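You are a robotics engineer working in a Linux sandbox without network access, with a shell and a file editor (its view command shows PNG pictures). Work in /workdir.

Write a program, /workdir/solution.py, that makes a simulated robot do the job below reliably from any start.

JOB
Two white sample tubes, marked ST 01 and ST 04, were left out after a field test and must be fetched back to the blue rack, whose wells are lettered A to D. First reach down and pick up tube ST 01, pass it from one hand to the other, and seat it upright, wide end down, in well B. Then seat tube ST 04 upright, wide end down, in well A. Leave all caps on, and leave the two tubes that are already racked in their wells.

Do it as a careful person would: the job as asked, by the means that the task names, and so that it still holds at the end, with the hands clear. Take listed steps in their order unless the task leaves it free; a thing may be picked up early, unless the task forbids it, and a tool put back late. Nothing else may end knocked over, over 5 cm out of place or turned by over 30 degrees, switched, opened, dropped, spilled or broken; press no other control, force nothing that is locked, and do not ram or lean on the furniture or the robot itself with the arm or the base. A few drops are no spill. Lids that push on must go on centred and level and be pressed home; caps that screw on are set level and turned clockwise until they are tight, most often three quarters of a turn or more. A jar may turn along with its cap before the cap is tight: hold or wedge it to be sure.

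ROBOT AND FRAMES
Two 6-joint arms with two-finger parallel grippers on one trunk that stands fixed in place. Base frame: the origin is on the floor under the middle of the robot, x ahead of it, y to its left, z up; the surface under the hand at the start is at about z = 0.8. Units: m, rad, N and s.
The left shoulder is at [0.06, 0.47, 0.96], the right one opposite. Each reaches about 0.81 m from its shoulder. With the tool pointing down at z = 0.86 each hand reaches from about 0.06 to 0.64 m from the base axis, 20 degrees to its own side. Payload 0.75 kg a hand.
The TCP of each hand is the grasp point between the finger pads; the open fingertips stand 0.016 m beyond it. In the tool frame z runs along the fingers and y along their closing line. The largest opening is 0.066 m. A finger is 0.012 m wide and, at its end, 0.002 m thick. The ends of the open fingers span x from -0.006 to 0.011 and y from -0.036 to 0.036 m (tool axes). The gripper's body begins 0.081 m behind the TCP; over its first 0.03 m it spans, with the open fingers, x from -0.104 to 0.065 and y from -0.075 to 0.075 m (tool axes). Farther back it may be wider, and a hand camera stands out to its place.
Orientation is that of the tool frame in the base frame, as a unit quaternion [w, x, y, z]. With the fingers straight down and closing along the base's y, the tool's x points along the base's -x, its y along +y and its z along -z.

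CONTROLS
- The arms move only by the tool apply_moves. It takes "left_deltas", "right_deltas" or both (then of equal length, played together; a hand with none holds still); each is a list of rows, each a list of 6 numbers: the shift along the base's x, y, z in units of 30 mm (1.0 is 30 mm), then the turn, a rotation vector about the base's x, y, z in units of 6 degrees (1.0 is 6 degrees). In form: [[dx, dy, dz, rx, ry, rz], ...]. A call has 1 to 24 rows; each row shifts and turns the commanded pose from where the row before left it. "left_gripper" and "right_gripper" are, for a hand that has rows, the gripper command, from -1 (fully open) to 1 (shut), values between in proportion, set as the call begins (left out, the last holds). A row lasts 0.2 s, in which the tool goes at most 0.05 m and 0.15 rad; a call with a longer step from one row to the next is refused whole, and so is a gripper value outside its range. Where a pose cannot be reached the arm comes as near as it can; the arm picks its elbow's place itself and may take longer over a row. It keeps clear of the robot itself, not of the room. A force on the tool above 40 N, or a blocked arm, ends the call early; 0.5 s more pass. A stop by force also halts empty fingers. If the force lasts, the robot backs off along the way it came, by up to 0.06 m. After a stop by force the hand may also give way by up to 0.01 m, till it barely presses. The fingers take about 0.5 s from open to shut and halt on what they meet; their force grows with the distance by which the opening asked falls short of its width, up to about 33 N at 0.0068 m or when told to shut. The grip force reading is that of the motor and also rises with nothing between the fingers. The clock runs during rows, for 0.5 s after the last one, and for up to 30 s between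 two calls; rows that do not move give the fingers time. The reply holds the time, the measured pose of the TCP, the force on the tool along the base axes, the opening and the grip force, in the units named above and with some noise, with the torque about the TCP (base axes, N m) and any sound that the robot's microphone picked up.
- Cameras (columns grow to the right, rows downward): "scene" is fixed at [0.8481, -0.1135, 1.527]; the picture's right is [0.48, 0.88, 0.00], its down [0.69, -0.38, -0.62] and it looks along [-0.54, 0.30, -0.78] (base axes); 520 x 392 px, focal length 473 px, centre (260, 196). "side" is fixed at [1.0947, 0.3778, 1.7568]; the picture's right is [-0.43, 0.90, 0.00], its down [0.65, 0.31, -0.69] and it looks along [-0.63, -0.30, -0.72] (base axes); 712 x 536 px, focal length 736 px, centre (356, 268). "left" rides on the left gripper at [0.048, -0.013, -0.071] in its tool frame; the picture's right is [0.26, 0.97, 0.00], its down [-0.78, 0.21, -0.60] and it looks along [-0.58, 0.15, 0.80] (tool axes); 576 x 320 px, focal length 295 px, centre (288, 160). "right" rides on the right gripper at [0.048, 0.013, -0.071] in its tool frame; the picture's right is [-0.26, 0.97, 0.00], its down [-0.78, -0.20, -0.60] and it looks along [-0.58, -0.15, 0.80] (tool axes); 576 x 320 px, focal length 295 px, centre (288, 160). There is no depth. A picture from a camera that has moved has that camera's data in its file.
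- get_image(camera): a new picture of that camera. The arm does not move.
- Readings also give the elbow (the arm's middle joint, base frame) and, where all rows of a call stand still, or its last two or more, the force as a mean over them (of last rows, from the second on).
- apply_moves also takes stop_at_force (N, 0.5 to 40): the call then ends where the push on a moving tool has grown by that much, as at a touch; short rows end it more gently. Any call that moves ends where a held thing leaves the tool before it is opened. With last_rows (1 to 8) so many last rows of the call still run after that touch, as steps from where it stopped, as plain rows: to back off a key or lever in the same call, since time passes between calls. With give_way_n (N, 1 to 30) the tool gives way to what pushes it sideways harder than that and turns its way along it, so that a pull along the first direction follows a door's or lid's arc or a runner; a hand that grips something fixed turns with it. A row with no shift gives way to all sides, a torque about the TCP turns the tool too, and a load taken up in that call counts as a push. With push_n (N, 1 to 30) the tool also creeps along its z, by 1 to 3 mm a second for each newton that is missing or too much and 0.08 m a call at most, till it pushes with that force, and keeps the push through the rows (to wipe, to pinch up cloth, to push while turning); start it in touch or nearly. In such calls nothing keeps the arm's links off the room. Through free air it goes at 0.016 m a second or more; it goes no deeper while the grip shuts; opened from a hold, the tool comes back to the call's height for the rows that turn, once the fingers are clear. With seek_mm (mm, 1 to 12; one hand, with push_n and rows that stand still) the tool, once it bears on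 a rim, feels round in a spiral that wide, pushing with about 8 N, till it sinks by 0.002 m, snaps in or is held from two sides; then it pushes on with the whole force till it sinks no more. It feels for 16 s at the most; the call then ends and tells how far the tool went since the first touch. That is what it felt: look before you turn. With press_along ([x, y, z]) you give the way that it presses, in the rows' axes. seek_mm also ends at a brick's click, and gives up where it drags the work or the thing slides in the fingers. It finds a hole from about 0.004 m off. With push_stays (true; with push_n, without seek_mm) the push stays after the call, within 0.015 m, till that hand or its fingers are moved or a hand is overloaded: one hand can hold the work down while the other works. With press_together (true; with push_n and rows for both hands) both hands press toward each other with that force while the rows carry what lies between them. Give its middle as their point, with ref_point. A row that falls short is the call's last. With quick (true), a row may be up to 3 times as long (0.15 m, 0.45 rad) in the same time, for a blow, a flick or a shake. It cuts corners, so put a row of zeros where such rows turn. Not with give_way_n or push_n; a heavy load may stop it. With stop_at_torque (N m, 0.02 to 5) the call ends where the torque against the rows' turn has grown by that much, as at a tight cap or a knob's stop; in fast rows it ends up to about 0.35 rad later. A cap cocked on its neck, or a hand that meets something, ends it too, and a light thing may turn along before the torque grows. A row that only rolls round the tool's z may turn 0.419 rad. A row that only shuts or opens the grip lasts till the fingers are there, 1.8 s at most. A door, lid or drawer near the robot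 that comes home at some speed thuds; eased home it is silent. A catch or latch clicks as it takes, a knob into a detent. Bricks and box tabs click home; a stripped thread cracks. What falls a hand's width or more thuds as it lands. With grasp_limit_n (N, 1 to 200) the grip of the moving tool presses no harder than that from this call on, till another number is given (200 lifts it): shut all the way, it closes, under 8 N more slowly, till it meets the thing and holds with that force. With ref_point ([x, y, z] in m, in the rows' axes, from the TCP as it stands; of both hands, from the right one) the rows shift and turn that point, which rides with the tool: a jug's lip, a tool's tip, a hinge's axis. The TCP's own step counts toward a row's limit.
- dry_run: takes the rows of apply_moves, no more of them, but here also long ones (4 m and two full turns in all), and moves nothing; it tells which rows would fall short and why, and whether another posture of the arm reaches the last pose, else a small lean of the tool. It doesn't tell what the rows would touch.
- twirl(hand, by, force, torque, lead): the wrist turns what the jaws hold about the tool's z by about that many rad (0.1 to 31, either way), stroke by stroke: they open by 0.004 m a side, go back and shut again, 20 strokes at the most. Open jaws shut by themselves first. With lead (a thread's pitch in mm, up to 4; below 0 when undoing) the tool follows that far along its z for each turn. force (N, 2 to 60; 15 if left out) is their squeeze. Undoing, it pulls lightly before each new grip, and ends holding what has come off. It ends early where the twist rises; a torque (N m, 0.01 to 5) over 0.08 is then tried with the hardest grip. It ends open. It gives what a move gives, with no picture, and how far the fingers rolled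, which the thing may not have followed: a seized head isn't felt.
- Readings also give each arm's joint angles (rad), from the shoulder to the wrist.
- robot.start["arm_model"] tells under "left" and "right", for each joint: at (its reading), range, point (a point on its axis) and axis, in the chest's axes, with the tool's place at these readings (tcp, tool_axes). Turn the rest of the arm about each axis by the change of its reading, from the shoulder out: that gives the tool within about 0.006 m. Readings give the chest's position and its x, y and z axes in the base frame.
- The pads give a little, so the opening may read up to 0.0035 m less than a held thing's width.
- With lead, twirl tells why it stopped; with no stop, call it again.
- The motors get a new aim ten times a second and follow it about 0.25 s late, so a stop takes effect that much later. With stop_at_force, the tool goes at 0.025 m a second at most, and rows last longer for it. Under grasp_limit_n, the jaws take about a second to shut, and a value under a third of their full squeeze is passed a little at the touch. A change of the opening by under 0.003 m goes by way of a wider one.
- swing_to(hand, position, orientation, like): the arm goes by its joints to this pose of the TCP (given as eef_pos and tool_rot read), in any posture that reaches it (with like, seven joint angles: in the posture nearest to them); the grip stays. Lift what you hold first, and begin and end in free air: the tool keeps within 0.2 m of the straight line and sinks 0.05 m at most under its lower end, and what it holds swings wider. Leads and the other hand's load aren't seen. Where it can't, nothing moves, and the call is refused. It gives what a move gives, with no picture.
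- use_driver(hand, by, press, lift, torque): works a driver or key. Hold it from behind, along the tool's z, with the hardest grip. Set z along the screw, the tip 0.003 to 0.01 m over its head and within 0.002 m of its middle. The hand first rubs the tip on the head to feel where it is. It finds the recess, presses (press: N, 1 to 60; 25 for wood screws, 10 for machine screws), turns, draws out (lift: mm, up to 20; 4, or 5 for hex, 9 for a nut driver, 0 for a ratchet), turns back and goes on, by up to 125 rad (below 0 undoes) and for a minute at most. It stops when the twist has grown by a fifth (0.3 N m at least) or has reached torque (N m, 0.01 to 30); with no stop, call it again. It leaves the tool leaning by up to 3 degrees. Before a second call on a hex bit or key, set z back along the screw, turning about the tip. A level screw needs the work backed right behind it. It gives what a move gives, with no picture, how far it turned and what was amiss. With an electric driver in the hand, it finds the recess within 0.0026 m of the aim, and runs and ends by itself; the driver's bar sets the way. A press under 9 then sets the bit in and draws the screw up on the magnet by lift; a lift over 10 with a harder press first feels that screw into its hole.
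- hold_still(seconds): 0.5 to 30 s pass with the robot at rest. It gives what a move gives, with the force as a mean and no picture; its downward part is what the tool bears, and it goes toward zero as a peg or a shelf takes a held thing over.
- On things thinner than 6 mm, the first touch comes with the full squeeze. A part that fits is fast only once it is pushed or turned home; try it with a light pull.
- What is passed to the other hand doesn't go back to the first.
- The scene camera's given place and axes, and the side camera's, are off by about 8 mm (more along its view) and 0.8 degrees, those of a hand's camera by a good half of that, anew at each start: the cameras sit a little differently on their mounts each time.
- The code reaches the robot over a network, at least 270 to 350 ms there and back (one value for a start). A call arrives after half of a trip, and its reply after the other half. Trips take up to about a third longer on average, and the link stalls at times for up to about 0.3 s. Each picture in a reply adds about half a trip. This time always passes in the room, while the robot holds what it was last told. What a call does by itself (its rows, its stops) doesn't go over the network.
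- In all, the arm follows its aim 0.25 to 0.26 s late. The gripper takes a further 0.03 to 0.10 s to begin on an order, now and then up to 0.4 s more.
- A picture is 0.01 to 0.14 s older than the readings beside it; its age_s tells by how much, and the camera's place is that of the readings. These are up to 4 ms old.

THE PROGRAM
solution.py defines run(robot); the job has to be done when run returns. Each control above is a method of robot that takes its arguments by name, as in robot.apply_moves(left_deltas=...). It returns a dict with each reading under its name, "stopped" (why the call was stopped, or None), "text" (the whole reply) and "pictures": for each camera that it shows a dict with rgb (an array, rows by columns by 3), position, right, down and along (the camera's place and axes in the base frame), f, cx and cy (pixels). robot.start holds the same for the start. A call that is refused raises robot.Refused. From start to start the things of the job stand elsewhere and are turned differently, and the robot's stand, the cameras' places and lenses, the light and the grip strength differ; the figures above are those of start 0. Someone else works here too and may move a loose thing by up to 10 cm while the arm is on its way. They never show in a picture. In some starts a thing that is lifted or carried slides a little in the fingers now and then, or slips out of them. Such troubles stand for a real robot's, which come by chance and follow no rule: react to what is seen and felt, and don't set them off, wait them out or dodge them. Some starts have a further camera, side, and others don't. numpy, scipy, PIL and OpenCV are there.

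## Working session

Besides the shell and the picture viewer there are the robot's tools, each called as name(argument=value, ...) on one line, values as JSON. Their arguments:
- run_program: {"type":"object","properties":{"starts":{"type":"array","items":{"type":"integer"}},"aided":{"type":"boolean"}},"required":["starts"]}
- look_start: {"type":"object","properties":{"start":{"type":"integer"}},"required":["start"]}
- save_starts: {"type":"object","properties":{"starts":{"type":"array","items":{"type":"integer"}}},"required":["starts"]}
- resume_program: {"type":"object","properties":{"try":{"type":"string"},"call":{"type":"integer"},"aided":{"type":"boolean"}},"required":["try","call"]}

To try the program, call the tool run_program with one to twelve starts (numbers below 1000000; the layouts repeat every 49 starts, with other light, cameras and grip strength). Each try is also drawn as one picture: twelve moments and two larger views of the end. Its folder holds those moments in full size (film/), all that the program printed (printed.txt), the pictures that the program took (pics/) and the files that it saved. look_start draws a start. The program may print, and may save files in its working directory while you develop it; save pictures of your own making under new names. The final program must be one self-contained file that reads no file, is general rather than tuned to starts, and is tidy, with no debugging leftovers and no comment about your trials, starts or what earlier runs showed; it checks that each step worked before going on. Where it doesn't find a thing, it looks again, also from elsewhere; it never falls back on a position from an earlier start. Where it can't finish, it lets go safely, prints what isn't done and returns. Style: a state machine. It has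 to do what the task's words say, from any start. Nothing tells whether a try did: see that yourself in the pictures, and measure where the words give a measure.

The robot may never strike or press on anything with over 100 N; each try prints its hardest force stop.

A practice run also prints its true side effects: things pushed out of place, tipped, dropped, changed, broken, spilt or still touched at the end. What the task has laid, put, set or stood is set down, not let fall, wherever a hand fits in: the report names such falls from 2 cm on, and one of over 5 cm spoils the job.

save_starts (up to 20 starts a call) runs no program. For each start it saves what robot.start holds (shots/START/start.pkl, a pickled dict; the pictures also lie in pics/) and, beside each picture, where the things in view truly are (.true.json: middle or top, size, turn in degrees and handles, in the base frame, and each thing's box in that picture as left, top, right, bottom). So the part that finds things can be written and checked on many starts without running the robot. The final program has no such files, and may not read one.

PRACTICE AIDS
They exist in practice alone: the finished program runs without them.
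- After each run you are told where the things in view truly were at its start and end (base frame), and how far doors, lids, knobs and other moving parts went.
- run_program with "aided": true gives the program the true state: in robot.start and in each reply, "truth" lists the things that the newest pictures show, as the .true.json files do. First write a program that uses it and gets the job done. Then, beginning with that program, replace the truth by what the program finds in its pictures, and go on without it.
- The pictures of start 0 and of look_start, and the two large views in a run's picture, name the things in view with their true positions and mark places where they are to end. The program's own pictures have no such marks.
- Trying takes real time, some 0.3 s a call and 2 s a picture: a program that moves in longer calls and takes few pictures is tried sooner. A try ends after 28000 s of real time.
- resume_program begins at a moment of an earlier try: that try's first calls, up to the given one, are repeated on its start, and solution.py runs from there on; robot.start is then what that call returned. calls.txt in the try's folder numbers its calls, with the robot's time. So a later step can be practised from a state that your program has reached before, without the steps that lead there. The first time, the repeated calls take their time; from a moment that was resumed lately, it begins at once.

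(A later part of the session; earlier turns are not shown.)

```bash
cd /workdir; ls; ls dev; wc -l dev/p*.py dev/debug.py; cat dev/build.sh
```

```text
__pycache__
dev
dev_v1
pics
runs
shots
solution.py
start0
__pycache__
ba.py
bench.pkl
bench.py
build.sh
debug.py
errs.pkl
fake.py
fits.pkl
kin.py
lib.py
m0.png
m1.png
mkbench.py
mont.py
old
p0_base.py
p1_vision.py
p2_label.py
p3_arm.py
p4_plan.py
p5_world.py
p6_job.py
rep.py
summ.py
t1.py
t10.py
t11.py
t12.py
t13.py
t14.py
t2.py
t20.py
t21.py
t3.py
t4.py
t5.py
t6.py
t7.py
t8.py
t9.py
  149 dev/p0_base.py
  506 dev/p1_vision.py
   56 dev/p2_label.py
  324 dev/p3_arm.py
  127 dev/p4_plan.py
  359 dev/p5_world.py
  341 dev/p6_job.py
   86 dev/debug.py
 1948 total
#!/bin/bash
# build.sh [dev [opts]] : writes solution.py
cd /workdir
python - "$@" <<'PY'
import glob,sys
parts=[open(f).read().strip('\n') for f in sorted(glob.glob('dev/p[0-9]_*.py'))]
s='\n\n\n'.join(parts)+'\n'
if len(sys.argv)>1: s+='_OPT=dict(%s)\n'%(sys.argv[2] if len(sys.argv)>2 else '')+open('dev/debug.py').read()
open('solution.py','w').write(s)
PY
python -m py_compile solution.py && wc -l solution.py
```

```bash
cd /workdir/dev; cat p0_base.py p1_vision.py
```

```text
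"""Fetches the sample tubes ST 01 and ST 04 back to wells B and A of the blue rack.

Things are found by fitting models of them to the pictures, and every camera is tied to the
rack. The hands hold a tube from the side and correct their own errors from what they see.
"""
import contextlib
import copy
import enum
import itertools

import cv2
import numpy as np
from scipy.ndimage import gaussian_filter, gaussian_filter1d, maximum_filter, maximum_filter1d
from scipy.spatial.distance import cdist
from scipy.spatial.transform import Rotation

UP = np.array([0.0, 0.0, 1.0])
TABLE_Z = 0.8
WORK_AREA = np.array([[0.16, -0.55], [0.88, 0.62]])  # the part of the table that the hands can reach
DEG = np.pi / 180
RANDOM = np.random.default_rng(0)


class Setback(Exception):
    """A step did not work; the job has to take stock before it goes on."""


# --------------------------------------------------------------------- geometry

def length(v):
    return np.linalg.norm(v, axis=-1)


def unit(v):
    return v / np.maximum(length(v)[..., None], 1e-12)


def turn(vector):
    return Rotation.from_rotvec(vector).as_matrix()


def turn_vector(matrix):
    return Rotation.from_matrix(matrix).as_rotvec()


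def about(axis, angle):
    """Rotation matrices about the x (0), y (1) or z (2) axis."""
    i, j = (axis + 1) % 3, (axis + 2) % 3
    matrix = np.zeros(np.shape(angle) + (3, 3))
    matrix[..., axis, axis] = 1
    matrix[..., i, i] = matrix[..., j, j] = np.cos(angle)
    matrix[..., j, i], matrix[..., i, j] = np.sin(angle), -np.sin(angle)
    return matrix


def transposed(matrix):
    return np.swapaxes(matrix, -1, -2)


def angle_between(a, b):
    return np.arctan2(length(np.cross(a, b)), (a * b).sum(-1))


def swing(a, b):
    """The least rotation that takes direction a to direction b."""
    return turn(unit(np.cross(a, b)) * angle_between(a, b))


def ramp(value, full):
    return np.clip(value / full, 0.0, 1.0)


def within_work_area(points):
    return ((points[..., :2] > WORK_AREA[0]) & (points[..., :2] < WORK_AREA[1])).all(-1)


def table_grid(pitch, height):
    """Rows and columns of points that cover the work area at this height."""
    x, y = np.mgrid[slice(*WORK_AREA[:, 0], pitch), slice(*WORK_AREA[:, 1], pitch)]
    return np.dstack([x, y, np.full(x.shape, TABLE_Z + height)])


class Pose:
    """A rigid frame, or a row of them: position p and axes R (as columns)."""

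    def __init__(self, p=(0, 0, 0), R=np.eye(3)):
        rows = np.broadcast_shapes(np.shape(p)[:-1], np.shape(R)[:-2])
        self.p, self.R = p + np.zeros(rows + (3,)), R + np.zeros(rows + (3, 3))

    def __matmul__(self, other):
        return Pose(self.p + (self.R @ other.p[..., None])[..., 0], self.R @ other.R)

    def __getitem__(self, rows):
        return Pose(self.p[rows], self.R[rows])

    @property
    def axis(self):
        return self.R[..., 2]

    def inverse(self):
        return Pose(R=transposed(self.R)) @ Pose(-self.p)

    def point(self, local):
        """These local points in the base frame; a row of frames gives a set of points each."""
        return np.asarray(local) @ transposed(self.R) + (self.p if self.p.ndim == 1 else self.p[:, None])

    def local(self, points):
        return self.inverse().point(points)

    def at(self, height):
        """The point at this height on the frame's z axis."""
        return self.p + np.multiply.outer(height, self.axis)

    def shifted(self, offset):
        return Pose(self.p + offset, self.R)

    def nudged(self, step, pivot):
        """Turned by step[3:] about the pivot, then shifted by step[:3]."""
        return Pose(pivot + step[..., :3], turn(step[..., 3:])) @ self.shifted(-pivot)

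    def step_to(self, other):
        """The shift and turn from this pose to the other."""
        return np.concatenate([other.p - self.p, turn_vector(other.R @ transposed(self.R))], -1)


def lining_up(a, b):
    """The least motion that takes the origin and z axis of pose a to those of pose b."""
    return Pose(b.p, swing(a.axis, b.axis)) @ Pose(-a.p)


def rod(a, b, radius, count):
    """A row of spheres (x, y, z, radius) from a to b."""
    return np.insert(np.linspace(a, b, count, axis=-2), 3, radius, -1)


def placed(pose, spheres):
    return np.insert(pose.point(spheres[:, :3]), 3, spheres[:, 3], -1)


def anneal(score, start, spread, rounds=6, count=300):
    """Random search for the best score near a start; score takes rows of parameters."""
    best, spread = np.array(start, float), np.array(spread, float)
    for _ in range(rounds):
        trials = best + RANDOM.normal(size=(count, len(best))) * spread
        trials[0] = best
        scores = score(trials)
        best = trials[np.argmax(scores)]
        spread *= 0.65
    return best, scores.max()

# -------------------------------------------------------------------- pictures

BRIGHTER = np.ones(3) / 3
LESS_BLUE = np.array([0.8, 0.2, -0.5])
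ANY_CHANGE = np.zeros(3)


class View:
    """A picture, its camera's pose, a mask of the pixels that show the room, and the hand, if any, that took it."""

    def __init__(self, picture, hand=None):
        self.hand, self.tied = hand, False
        rgb = np.asarray(picture["rgb"], np.float32)[..., :3]
        self.image = np.dstack([rgb, np.ones(rgb.shape[:2], np.float32)])
        self.camera = Pose(picture["position"], Rotation.from_matrix(np.column_stack(
            [picture["right"], picture["down"], picture["along"]])).as_matrix())
        self.f = picture["f"]
        self.centre = np.array([picture["cx"], picture["cy"]]) - 0.5

    def project(self, points):
        q = self.camera.local(points)
        return q[..., :2] / np.maximum(q[..., 2:], 1e-4) * self.f + self.centre

    def rays(self, pixels):
        return unit(np.insert((pixels - self.centre) / self.f, 2, 1.0, -1)) @ self.camera.R.T

    def pixel_size(self, point):
        return max(self.camera.local(point)[2], 0.02) / self.f

    def sample(self, pixels):
        """The colours at these pixels, and whether each is in sight."""
        flat = np.clip(pixels.reshape(-1, 2), -9, 9999).astype(np.float32)
        padded = np.pad(flat, ((0, -len(flat) % 512), (0, 0))).reshape(-1, 512, 2)
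        found = cv2.remap(self.image, padded, None, cv2.INTER_LINEAR).reshape(-1, 4)
        found = found[:len(flat)].reshape(*pixels.shape[:-1], 4)
        return found[..., :3], found[..., 3] > 0.99

    def look(self, points):
        return self.sample(self.project(points))

    def hide(self, corners, margin=0):
        """Masks the convex body with these corners."""
        corners = corners[self.camera.local(corners)[:, 2] > 0.005]
        if len(corners) > 2:
            hull = cv2.convexHull(self.project(corners).round().astype(np.int32))
            mask = np.zeros(self.image.shape[:2], np.uint8)
            cv2.fillConvexPoly(mask, hull, 1)
            cv2.polylines(mask, [hull], True, 1, 2 * margin + 1)
            self.image[mask > 0, 3] = 0

    def without(self, spheres, target):
        """A copy in which those spheres are masked that are nearer than the target point."""
        view = copy.copy(self)
        mask = np.ones(self.image.shape[:2], np.uint8)
        nearer = length(spheres[:, :3] - self.camera.p) < length(target - self.camera.p)
        for sphere in spheres[nearer & (self.camera.local(spheres[:, :3])[:, 2] > 2 * spheres[:, 3])]:
            cv2.circle(mask, self.project(sphere[:3]).round().astype(int).tolist(),
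                       int(sphere[3] / self.pixel_size(sphere[:3])), 0, -1)
        view.image = np.dstack([self.image[..., :3], self.image[..., 3] * mask])
        return view


class Edges:
    """Short stretches of a model's edges, each with the colour change expected across it."""
    STEPS = np.linspace(0.1, 0.9, 7)

    def __init__(self):
        self.points, self.across, self.change = [], [], []

    def add(self, points, across, change):
        self.points.append(points)
        self.across.append(np.broadcast_to(across, points.shape))
        self.change.append(change)

    def line(self, a, b, across, change, pieces=1):
        for i in range(pieces):
            self.add(a + np.outer((i + self.STEPS) / pieces, b - a), across, change)

    def arc(self, centre, first, second, radius, span, change, across=None):
        angles = span[0] + self.STEPS * (span[1] - span[0])
        radial = np.outer(np.cos(angles), first) + np.outer(np.sin(angles), second)
        self.add(centre + radius * radial, radial if across is None else across, change)

    def drop(self, is_hidden):
        keep = ~is_hidden(np.array(self.points)).any(1)
        self.points, self.across, self.change = (
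            list(itertools.compress(part, keep)) for part in (self.points, self.across, self.change))


def measure_edges(view, edges, pivot, offsets, blur):
    """Per stretch in sight: the edge strength at each pixel offset across it, and the
    pixels that it travels per unit of shift and of turn about the pivot."""
    points, across, change = map(np.array, (edges.points, edges.across, edges.change))
    if not len(points):
        return np.zeros((0, len(offsets))), np.zeros((0, 6))
    pixels = view.project(points)
    normals = unit(np.gradient(pixels, axis=1))[..., ::-1] * [1, -1]
    outward = view.project(points + 1e-4 * across) - pixels
    normals *= np.sign((normals * outward).sum((1, 2)))[:, None, None]
    colours, seen = view.sample(pixels[:, :, None] + normals[:, :, None] * offsets[:, None])
    clear = seen.all(1)
    pitch = offsets[1] - offsets[0]
    slope = gaussian_filter1d(colours.mean(1), blur / pitch, axis=1, order=1, mode="nearest") / pitch
    strength = np.where(change.any(1)[:, None], np.maximum(np.einsum("ntc,nc->nt", slope, change), 0),
                        np.sqrt((slope ** 2).mean(2)))
    blind = maximum_filter1d(~clear, int(4 / pitch) + 1, axis=1)
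    strength[blind] = 0
    middle = len(Edges.STEPS) // 2
    centre, normal = points[:, middle], normals[:, middle]
    shift = np.stack([((view.project(centre + 1e-5 * e) - pixels[:, middle]) * normal).sum(1) / 1e-5
                      for e in np.eye(3)], 1)
    usable = ~blind[:, len(offsets) // 2] & (view.camera.local(centre)[:, 2] > 0.02)
    return strength[usable], np.hstack([shift, np.cross(centre - pivot, shift)])[usable]


class Fit:
    """A fitted pose, with how many of its edges were in sight and how many were found."""

    def __init__(self, pose, in_sight=0, found=0):
        self.pose, self.in_sight, self.found = pose, in_sight, found
        self.likeness = self.merit = 0
        self.support = found / max(in_sight, 1)


def fit_edges(views, model, pose, anchor, slack, prior=None, reaches=(5, 3, 2)):
    """Moves a model until its edges lie on those of the pictures.

    model(pose, view) gives its Edges. The anchor is the model's point about which it is
    turned; slack (6 x 6) is the covariance of that point's shift and turn from the prior pose.
    """
    prior = prior or pose
    stiffness = np.linalg.inv(slack)
    fit = Fit(pose)
    for reach in reaches:
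        pivot = pose.point(anchor)
        offsets = np.arange(-reach - 3, reach + 3.1, 0.5)
        strength, motion = (np.vstack(part) for part in zip(
            *(measure_edges(view, model(pose, view), pivot, offsets, max(0.8, reach / 5)) for view in views)))
        if len(motion) < 6:
            return Fit(pose)
        drift = (prior @ Pose(anchor)).step_to(pose @ Pose(anchor))
        merit = strength / (strength + 10)
        rows = np.arange(len(motion))
        basis = np.linalg.cholesky(np.linalg.inv(stiffness + motion.T @ motion * 8 / len(rows) / reach ** 2))

        def score(trials):
            steps = trials @ basis.T
            places = np.clip((steps @ motion.T - offsets[0]) * 2, 0, len(offsets) - 1).round().astype(int)
            return merit[rows, places].sum(1) - 0.1 * ((steps + drift) @ stiffness * (steps + drift)).sum(1)

        step = basis @ anneal(score, np.zeros(6), np.ones(6), count=600)[0] if reach > 2 else np.zeros(6)
        before, here, after = strength[:, :-2], strength[:, 1:-1], strength[:, 2:]
        peaks = (here > before) & (here >= after) & (np.minimum(before, after) > 0)
        places = offsets[1:-1] + 0.25 * (after - before) / np.maximum(2 * here - before - after, 1e-6)
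        for _ in range(4):
            misses = places - (motion @ step)[:, None]
            weights = peaks * merit[:, 1:-1] / (1 + (misses / 0.8) ** 2) ** 2
            best = weights.argmax(1)
            weight = weights[rows, best] / 0.35 ** 2
            normal = stiffness + motion.T @ (motion * weight[:, None])
            step = np.linalg.solve(normal, motion.T @ (weight * places[rows, best]) - stiffness @ drift)
        pose = pose.nudged(step, pivot)
        found = peaks[rows, best] & (np.abs(misses[rows, best]) < 1) & (here[rows, best] > 3)
        fit = Fit(pose, len(rows), int(found.sum()))
    return fit


def slack_of(shift, tilt):
    return np.diag(np.r_[np.broadcast_to(shift, 3), np.broadcast_to(tilt, 3)] ** 2)


def facing(points, axes, camera):
    """Directions square to an axis: toward the camera, and sideways to it."""
    toward = camera - points
    toward = unit(toward - (toward * axes).sum(-1, keepdims=True) * axes)
    return toward, np.cross(axes, toward)


def add_outline(edges, view, centre, axis, radius, heights, change, pieces=1):
    """Adds both outlines of a cylinder."""
    toward, side = facing(centre, axis, view.camera.p)
    lean = min(radius / max((view.camera.p - centre) @ toward, radius), 0.9)
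    for sign in (-1, 1):
        out = lean * toward + sign * np.sqrt(1 - lean ** 2) * side
        low, high = (centre + h * axis + radius * out for h in heights)
        edges.line(low, high, out, change, pieces)


# ---------------------------------------------------------------------- fingers

def finger_outline(side, opening):
    """A finger's outline as its hand's camera sees it, in the tool frame."""
    outline = np.array([[0.0130, 0.0088, -0.002], [0.0092, 0.0015, 0.016], [0.0080, -0.0002, 0.016],
                        [-0.0005, -0.0002, 0.016], [-0.0067, 0.0014, -0.002]])
    return (outline + [0, opening / 2, 0]) * [1, side, 1]


def finger_corners(side, opening):
    """Corners of a wedge that encloses a finger, in the tool frame."""
    corners = np.array([(x, y, z) for z, xs, ys in ((0.016, (-0.001, 0.010), (0, 0.002)),
                                                    (-0.045, (-0.022, 0.027), (0, 0.024)))
                        for x in xs for y in ys])
    return (corners + [0, opening / 2, 0]) * [1, side, 1]


def fit_fingers(view, tool, opening):
    """Finds the tool frame from the dark outline of the open fingers."""
    def model(pose, _):
        edges = Edges()
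        for side in (-1, 1):
            a, b, c, d, e = pose.point(finger_outline(side, opening))
            edges.line(a, b, pose.R[:, 0], BRIGHTER, 3)
            edges.line(c, d, pose.axis, BRIGHTER, 2)
            edges.line(d, e, -pose.R[:, 0], BRIGHTER, 3)
< truncated lines 365-368 >
...s = np.array(edges.points)[:, 3]
    pixels = view.project(points)
    along = unit(view.project(np.array(edges.points)[:, 4]) - pixels)[:, ::-1] * [1, -1]
    outward = view.project(points + 1e-3 * np.array(edges.across)[:, 3]) - pixels
    normals = along * np.sign((along * outward).sum(1, keepdims=True))

    def score(shifts):
        pixels = view.project(points + shifts[:, None])
        total = 0
        for gap in (3, 7):
            outer, inner = (np.log(view.sample(pixels + s * gap * normals)[0].mean(-1) + 25) for s in (1, -1))
            total = total + np.clip(outer - inner, -0.7, 0.7).mean(1) - 0.3 * inner.mean(1)
        return total

    shift = anneal(score, np.zeros(3), np.full(3, 0.005), rounds=7, count=1500)[0]
    return fit_edges([view], model, tool.shifted(shift), np.zeros(3), slack_of(0.005, 0.5 * DEG), tool,
                     (8, 5, 3, 2))


# ------------------------------------------------------------------------ tubes
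# A tube's frame has its origin in the middle of the foot and z toward the cap.

TUBE_LENGTH = 0.195
FOOT_RADIUS = 0.0205
SHAFT_RADIUS = 0.0095
CAP_RADIUS = 0.011
TUBE_MIDDLE, DARK_BAND = 0.125, 0.17
# Height and radius of the places by which a tube is known.
TUBE_SPOTS = np.array([
    (0.058, 0.0145), (0.081, 0.0100),                                       # collar, brown band
    (0.096, 0.0095), (0.111, 0.0095), (0.126, 0.0095), (0.141, 0.0095), (0.156, 0.0095),  # shaft
    (0.168, 0.0090), (0.187, 0.0110)])                                      # dark band, cap
TUBE_SPHERES = np.vstack([rod((0, 0, 0.012), (0, 0, 0.012), FOOT_RADIUS + 0.002, 1),
                          rod((0, 0, 0.035), (0, 0, 0.055), 0.016, 2), rod((0, 0, 0.075), (0, 0, 0.186), 0.012, 9)])


def tube_pose(middle, axis, like=None):
    axis, like = unit(axis), like or Pose()
    return Pose(middle - TUBE_MIDDLE * axis, swing(like.axis, axis) @ like.R)


def tube_likeness(view, middles, axes):
    """How much the picture looks like a tube at each of these places: 0 to 1."""
    toward, side = (v[:, None, None] for v in facing(middles, axes, view.camera.p))
    heights, radii = TUBE_SPOTS.T[:, :, None, None]
    lateral = np.array([-1.4, -0.55, 0, 0.55, 1.4])[:, None]
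    forward = np.sqrt(np.maximum(1 - lateral ** 2, 0))
    colours, seen = view.look(middles[:, None, None] + (heights - TUBE_MIDDLE) * axes[:, None, None]
                              + radii * (lateral * side + forward * toward))
    logs = np.log(colours + 20)
    light = logs.mean(-1)[:, :, 1:4]
    shown = seen[:, :, 1:4].all(-1)

    def step(bright, dark, full):
        contrast = np.clip((light[:, bright] - light[:, dark]) / full, -1, 1)
        return np.where(shown[:, bright] & shown[:, dark], (contrast.mean(1) + contrast.min(1)) / 2, 0.3)

    bands = step(6, 7, 0.5) + step(8, 7, 0.5) + step(2, 1, 0.3) + 0.7 * step(0, 1, 0.3)
    outline = np.abs(logs[:, :, [0, 4]] - logs[:, :, [1, 3]]).max(-1)
    outline = np.where(seen[:, :, [0, 4]] & seen[:, :, [1, 3]], ramp(outline, 0.25), 0.3).mean(1).min(1)
    shaft = light[:, 2:7].max(-1)
    both = shown[:, 2:6] & shown[:, 3:7]
    uneven = np.where(both, ramp(np.abs(np.diff(shaft)), 0.4), 0.3).mean(1)
    tint = np.where(shown[:, 2:7], ramp(np.ptp(logs[:, 2:7, 1:4], axis=-1).min(-1), 0.5), 0.3).mean(1)
    murky = np.where(shown[:, 2:7], ramp(np.log(130) - shaft, 0.8), 0.2).mean(1)
    return (bands + 2 * outline - 2 * uneven - tint - 2 * murky) / 5.7


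def tube_edges(pose, view):
    edges = Edges()
    for radius, heights, pieces in ((0.0137, (0.018, 0.046), 2), (0.0145, (0.053, 0.063), 1),
                                    (0.0101, (0.076, 0.088), 1), (SHAFT_RADIUS, (0.090, 0.162), 5),
                                    (0.0088, (0.167, 0.175), 1), (CAP_RADIUS, (0.179, 0.192), 1)):
        add_outline(edges, view, pose.p, pose.axis, radius, heights, ANY_CHANGE, pieces)
    toward, side = facing(pose.at(TUBE_MIDDLE), pose.axis, view.camera.p)
    eye = pose.local(view.camera.p)[2]
    rings = [(0.0890, SHAFT_RADIUS, BRIGHTER), (0.1630, SHAFT_RADIUS, -BRIGHTER), (0.0522, 0.0135, BRIGHTER),
             (0.1775, CAP_RADIUS if eye > 0.1775 else 0.0088, BRIGHTER)]
    for (height, radius, change), span in itertools.product(rings, ((-0.9, 0), (0, 0.9))):
        edges.arc(pose.at(height), toward, side, radius, span, change, pose.axis)
    if eye > 0:
        for start in np.arange(-4, 4) * 0.45:
            edges.arc(pose.p, toward, side, FOOT_RADIUS, (start, start + 0.45), ANY_CHANGE)
    return edges


def fit_tube(views, middle, axis, slack, prior=None):
    """Fits a tube from a rough place; gives the fit, with its likeness and its merit in all."""
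    def likeness(middles, axes):
        return np.mean([tube_likeness(view, middles, unit(axes)) for view in views], 0)

    spread = np.minimum(np.sqrt(np.diag(slack)), np.r_[[0.003] * 3, [3 * DEG] * 3])
    best, _ = anneal(lambda x: likeness(x[:, :3], x[:, 3:]), np.r_[middle, axis], spread, rounds=4, count=150)
    reach = int(np.clip(0.004 / min(view.pixel_size(middle) for view in views), 3, 12))
    fit = fit_edges(views, tube_edges, tube_pose(best[:3], best[3:], prior), TUBE_MIDDLE * UP, slack,
                    prior or tube_pose(middle, axis), (reach, 3, 2))
    fit.likeness = likeness(fit.pose.at(TUBE_MIDDLE)[None], fit.pose.axis[None])[0]
    fit.merit = fit.likeness + fit.support
    return fit


def search_tubes(view, middles, axes, slack, most):
    """The tubes that a picture shows at or near any of the given trial places."""
    within = view.look(middles + 0.03 * axes)[1] | view.look(middles - 0.03 * axes)[1]
    middles, axes = middles[within], axes[within]
    scores = np.zeros(len(middles))
    for i in range(0, len(middles), 4000):
        scores[i:i + 4000] = tube_likeness(view, middles[i:i + 4000], axes[i:i + 4000])
    fits = []
    while len(fits) < most and scores.max(initial=0) > 0.3:
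        i = np.argmax(scores)
        fits.append(fit_tube([view], middles[i], axes[i], slack))
        sight = unit(middles[i] - view.camera.p)
        scores[length(np.cross(middles - middles[i], sight)) < 0.015] = -1
    return [fit for fit in fits if fit.merit > 1.35 and fit.support > 0.7 and fit.found > 15]


def standing_tubes(view):
    """The fits of the tubes that a view shows upright on the table."""
    unsure = 0.008 if view.hand else 0
    middles = table_grid(0.004, TUBE_MIDDLE).reshape(-1, 3)
    middles += RANDOM.normal(size=(len(middles), 1)) * unsure * UP
    axes = unit(UP + RANDOM.normal(size=middles.shape) * unsure * 3)
    fits = search_tubes(view, middles, axes, slack_of((0.01, 0.01, 0.003 + unsure), 0.7 * DEG + 3 * unsure), 7)
    for fit in fits:
        fit.pose = Pose((*fit.pose.at(TUBE_MIDDLE)[:2], TABLE_Z))
    return fits


def fallen_tubes(view):
    """The fits of the tubes that a view shows lying or leaning, sought round its darkest spots."""
    grid = table_grid(0.002, 0.012)
    colours, seen = view.look(grid)
    light = np.log(colours.mean(-1) + 20)
    darkness = seen * (gaussian_filter(light, 6) - gaussian_filter(light, 2))
    peaks = np.argsort(-darkness * (darkness == maximum_filter(darkness, 7)), axis=None)[:60]
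    fits = []
    for leaning in (False, True):
        count = 80000 if leaning else 20000
        rises = RANDOM.uniform(-15, 80, count) * DEG if leaning else np.full(count, -3 * DEG)
        axes = (about(2, RANDOM.uniform(-np.pi, np.pi, count)) @ about(1, -rises))[..., 0]
        heights = np.maximum(FOOT_RADIUS * np.cos(rises) + DARK_BAND * np.sin(rises), 0.011)
        heights += TABLE_Z + leaning * RANDOM.uniform(0, WELL_RIM, count)
        rays = grid.reshape(-1, 3)[RANDOM.choice(peaks, count)] + RANDOM.normal(0, 0.002, (count, 3)) - view.camera.p
        bands = view.camera.p + rays * ((heights - view.camera.p[2]) / rays[:, 2])[:, None]
        slack = slack_of(0.02, 5 * DEG) if leaning else slack_of((0.01, 0.01, 0.008 if view.hand else 0.002), 2 * DEG)
        for fit in search_tubes(view, bands + (TUBE_MIDDLE - DARK_BAND) * axes, axes, slack, 4):
            fit.merit -= 0.1 * leaning
            fits.append(fit)
    return fits


def track_tube(views, expected, shift, tilt):
    """The tube within about this shift and tilt of where it is expected, or None."""
    slack = slack_of(shift, tilt)
    draws = RANDOM.normal(size=(8000, 6)) * 1.2
    middles = expected.at(TUBE_MIDDLE) + draws[:, :3] * shift
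    axes = unit(expected.axis + draws[:, 3:] * tilt)
    scores = np.mean([tube_likeness(view, middles, axes) for view in views], 0) - 0.005 * (draws ** 2).sum(1)
    fits = [fit_tube(views, expected.at(TUBE_MIDDLE), expected.axis, slack, expected)]
    for _ in range(3):
        i = np.argmax(scores)
        fits.append(fit_tube(views, middles[i], axes[i], slack, expected))
        scores[length(middles - middles[i]) < np.max(shift) / 2] = -9
    best = max(fits, key=lambda fit: fit.merit + 0.01 * fit.found)
    if len(views) > 1:
        borne_out = best.merit > 0.95 and sum(shows_tube(view, best.pose) for view in views) > 1
    else:
        borne_out = best.merit > 1.05 and best.support > 0.6 and best.found >= 8
    return best if borne_out else None


def shows_tube(view, pose):
    """Whether a picture bears out a tube in just this pose."""
    fit = fit_edges([view], tube_edges, pose, TUBE_MIDDLE * UP, slack_of(0.0005, 0.3 * DEG), reaches=(2,))
    return fit.found >= 9 and fit.support > 0.6


# ------------------------------------------------------------------------- rack
# The rack's frame lies on the table amid the wells, with y toward A and the letters at -x.

WELL_Y = {"A": 0.099, "B": 0.033, "C": -0.033, "D": -0.099}
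WELL_FLOOR, WELL_RIM = 0.008, 0.038
WELL_DEPTH = WELL_RIM - WELL_FLOOR
WELL_RADIUS, WALL_RADIUS = 0.0239, 0.0272
PLATE = np.array([(-0.0453, -0.1344), (0.037, -0.1344), (0.037, 0.1344), (-0.0453, 0.1344)])
RACK_SPHERES = np.vstack([rod((x, -0.115, 0.015), (x, 0.115, 0.015), 0.026, 9) for x in (-0.016, 0.012)])


def well_pose(rack, letter):
    return rack @ Pose([0, WELL_Y[letter], WELL_FLOOR])


def blueness(colours):
    return ramp((colours[..., 2] - colours[..., 0]) / (colours[..., 2] + colours[..., 0] + 20) - 0.12, 0.15)


def rack_likeness(view, poses):
    """How much the picture looks like the rack in each of these poses: 0 to 1."""
    def rectangle(margin):
        corners = PLATE + np.sign(PLATE) * margin
        return np.vstack([np.linspace(corners[i - 1], corners[i], 6 + 6 * (i % 2 == 0), endpoint=False)
                          for i in range(4)])

    rims = [(0.02 * np.cos(a), y + 0.02 * np.sin(a), WELL_RIM) for y in WELL_Y.values() for a in range(6)]
    inside = np.vstack([np.insert(rectangle(-0.006), 2, WELL_FLOOR, 1), rims])
    outside = np.insert(np.vstack([rectangle(0.008), rectangle(0.025)]), 2, 0.004, 1)
    total = 0
    for points, sign in ((inside, 1), (outside, -1)):
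        colours, seen = view.look(poses.point(points))
        total = total + np.where(seen, sign * (blueness(colours) - 0.5), 0).mean(1)
    return total


def rack_edges(pose, view):
    edges = Edges()
    x, y = pose.R[:, 0], pose.R[:, 1]
    eye = pose.local(view.camera.p)
    for well in WELL_Y.values():
        centre = pose.point([0, well, WELL_RIM])
        toward, side = facing(centre, pose.axis, view.camera.p)
        for start in np.arange(-6, 6) * np.pi / 6:
            span = (start, start + np.pi / 6)
            near = abs(start + np.pi / 12) < np.pi / 2
            edges.arc(centre, toward, side, WELL_RADIUS, span, BRIGHTER)
            edges.arc(centre, toward, side, WALL_RADIUS, span, -BRIGHTER if near else ANY_CHANGE)
        add_outline(edges, view, pose.point([0, well, 0]), pose.axis, WALL_RADIUS, (0.012, 0.034), ANY_CHANGE)
    for a, b in zip(PLATE, np.roll(PLATE, -1, 0)):
        out = unit(np.array([b[1] - a[1], a[0] - b[0]]))
        faces_camera = (eye[:2] - a) @ out > 0
        for height, change in (((0.0076, -BRIGHTER), (0.0017, LESS_BLUE)) if faces_camera
                               else ((0.0076, LESS_BLUE),)):
            edges.line(pose.point([*a, height]), pose.point([*b, height]), out[0] * x + out[1] * y, change,
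                       round(np.linalg.norm(b - a) / 0.027))

    def behind_a_wall(points):
        local = pose.local(points)
        sight = (eye - local) / np.maximum(eye[2] - local[..., 2:], 1e-3)
        rises = np.maximum(WELL_RIM - local[..., 2:], 0) * np.linspace(0.1, 1, 8)
        passing = local[..., None, :2] + rises[..., None] * sight[..., None, :2]
        distance = np.min([np.hypot(passing[..., 0], passing[..., 1] - well) for well in WELL_Y.values()], 0)
        return (distance.min(-1) < WALL_RADIUS - 0.0005) & (local[..., 2] < WELL_RIM - 0.004)

    edges.drop(behind_a_wall)
    return edges


def hide_near_wall(view, well):
    """Masks the part of a well's wall that lies between the camera and a tube in the well."""
    toward, side = facing(well.p, well.axis, view.camera.p)
    for start in np.arange(-3, 3) * np.pi / 6:
        view.hide(np.array([well.at(height) + radius * (np.cos(a) * toward + np.sin(a) * side)
                            for a in (start, start + np.pi / 6) for radius in (WELL_RADIUS, WALL_RADIUS)
                            for height in (-WELL_FLOOR, WELL_DEPTH)]), 1)


def fit_rack(view, rack, pivot, shift, tilt):
    """The rack as a picture shows it, within about this shift, and this tilt about the pivot,
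    of where it is expected; None if it is not there."""
    spread = np.sqrt(np.diag(slack_of(shift, tilt)))

    def score(steps):
        return rack_likeness(view, rack.nudged(steps, pivot)) - 0.004 * ((steps / spread) ** 2).sum(1)

    step, likeness = anneal(score, np.zeros(6), spread, rounds=7, count=500)
    if likeness < 0.15:
        return None
    reach = int(np.clip(0.008 / view.pixel_size(rack.p), 4, 12))
    fit = fit_edges([view], rack_edges, rack.nudged(step, pivot), rack.local(pivot), slack_of(shift, tilt), rack,
                    (reach, 4, 3, 2))
    return fit if fit.support > 0.55 and fit.found > 18 else None


def search_rack(view):
    """The rack anywhere on the table: its fits, in both of the ways round that it might stand."""
    rows, columns = np.nonzero(blueness(view.image) * view.image[..., 3] > 0.9)
    rays = view.rays(np.column_stack([columns, rows]))
    rays = rays[rays[:, 2] < -0.1]
    places = view.camera.p + rays * ((TABLE_Z + 0.02 - view.camera.p[2]) / rays[:, 2:])
    places = places[within_work_area(places)]
    if len(places) < 50:
        return []
    trials = Pose(places[RANDOM.integers(len(places), size=8000)] - 0.02 * UP,
                  about(2, RANDOM.uniform(-np.pi / 2, np.pi / 2, 8000)))
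    best = trials[np.argmax(rack_likeness(view, trials))]
    fits = [fit_rack(view, best @ Pose(R=about(2, half_turn)), best.p, (0.015, 0.015, 0.008), (DEG, DEG, 6 * DEG))
            for half_turn in (0, np.pi)]
    return [fit for fit in fits if fit]
```

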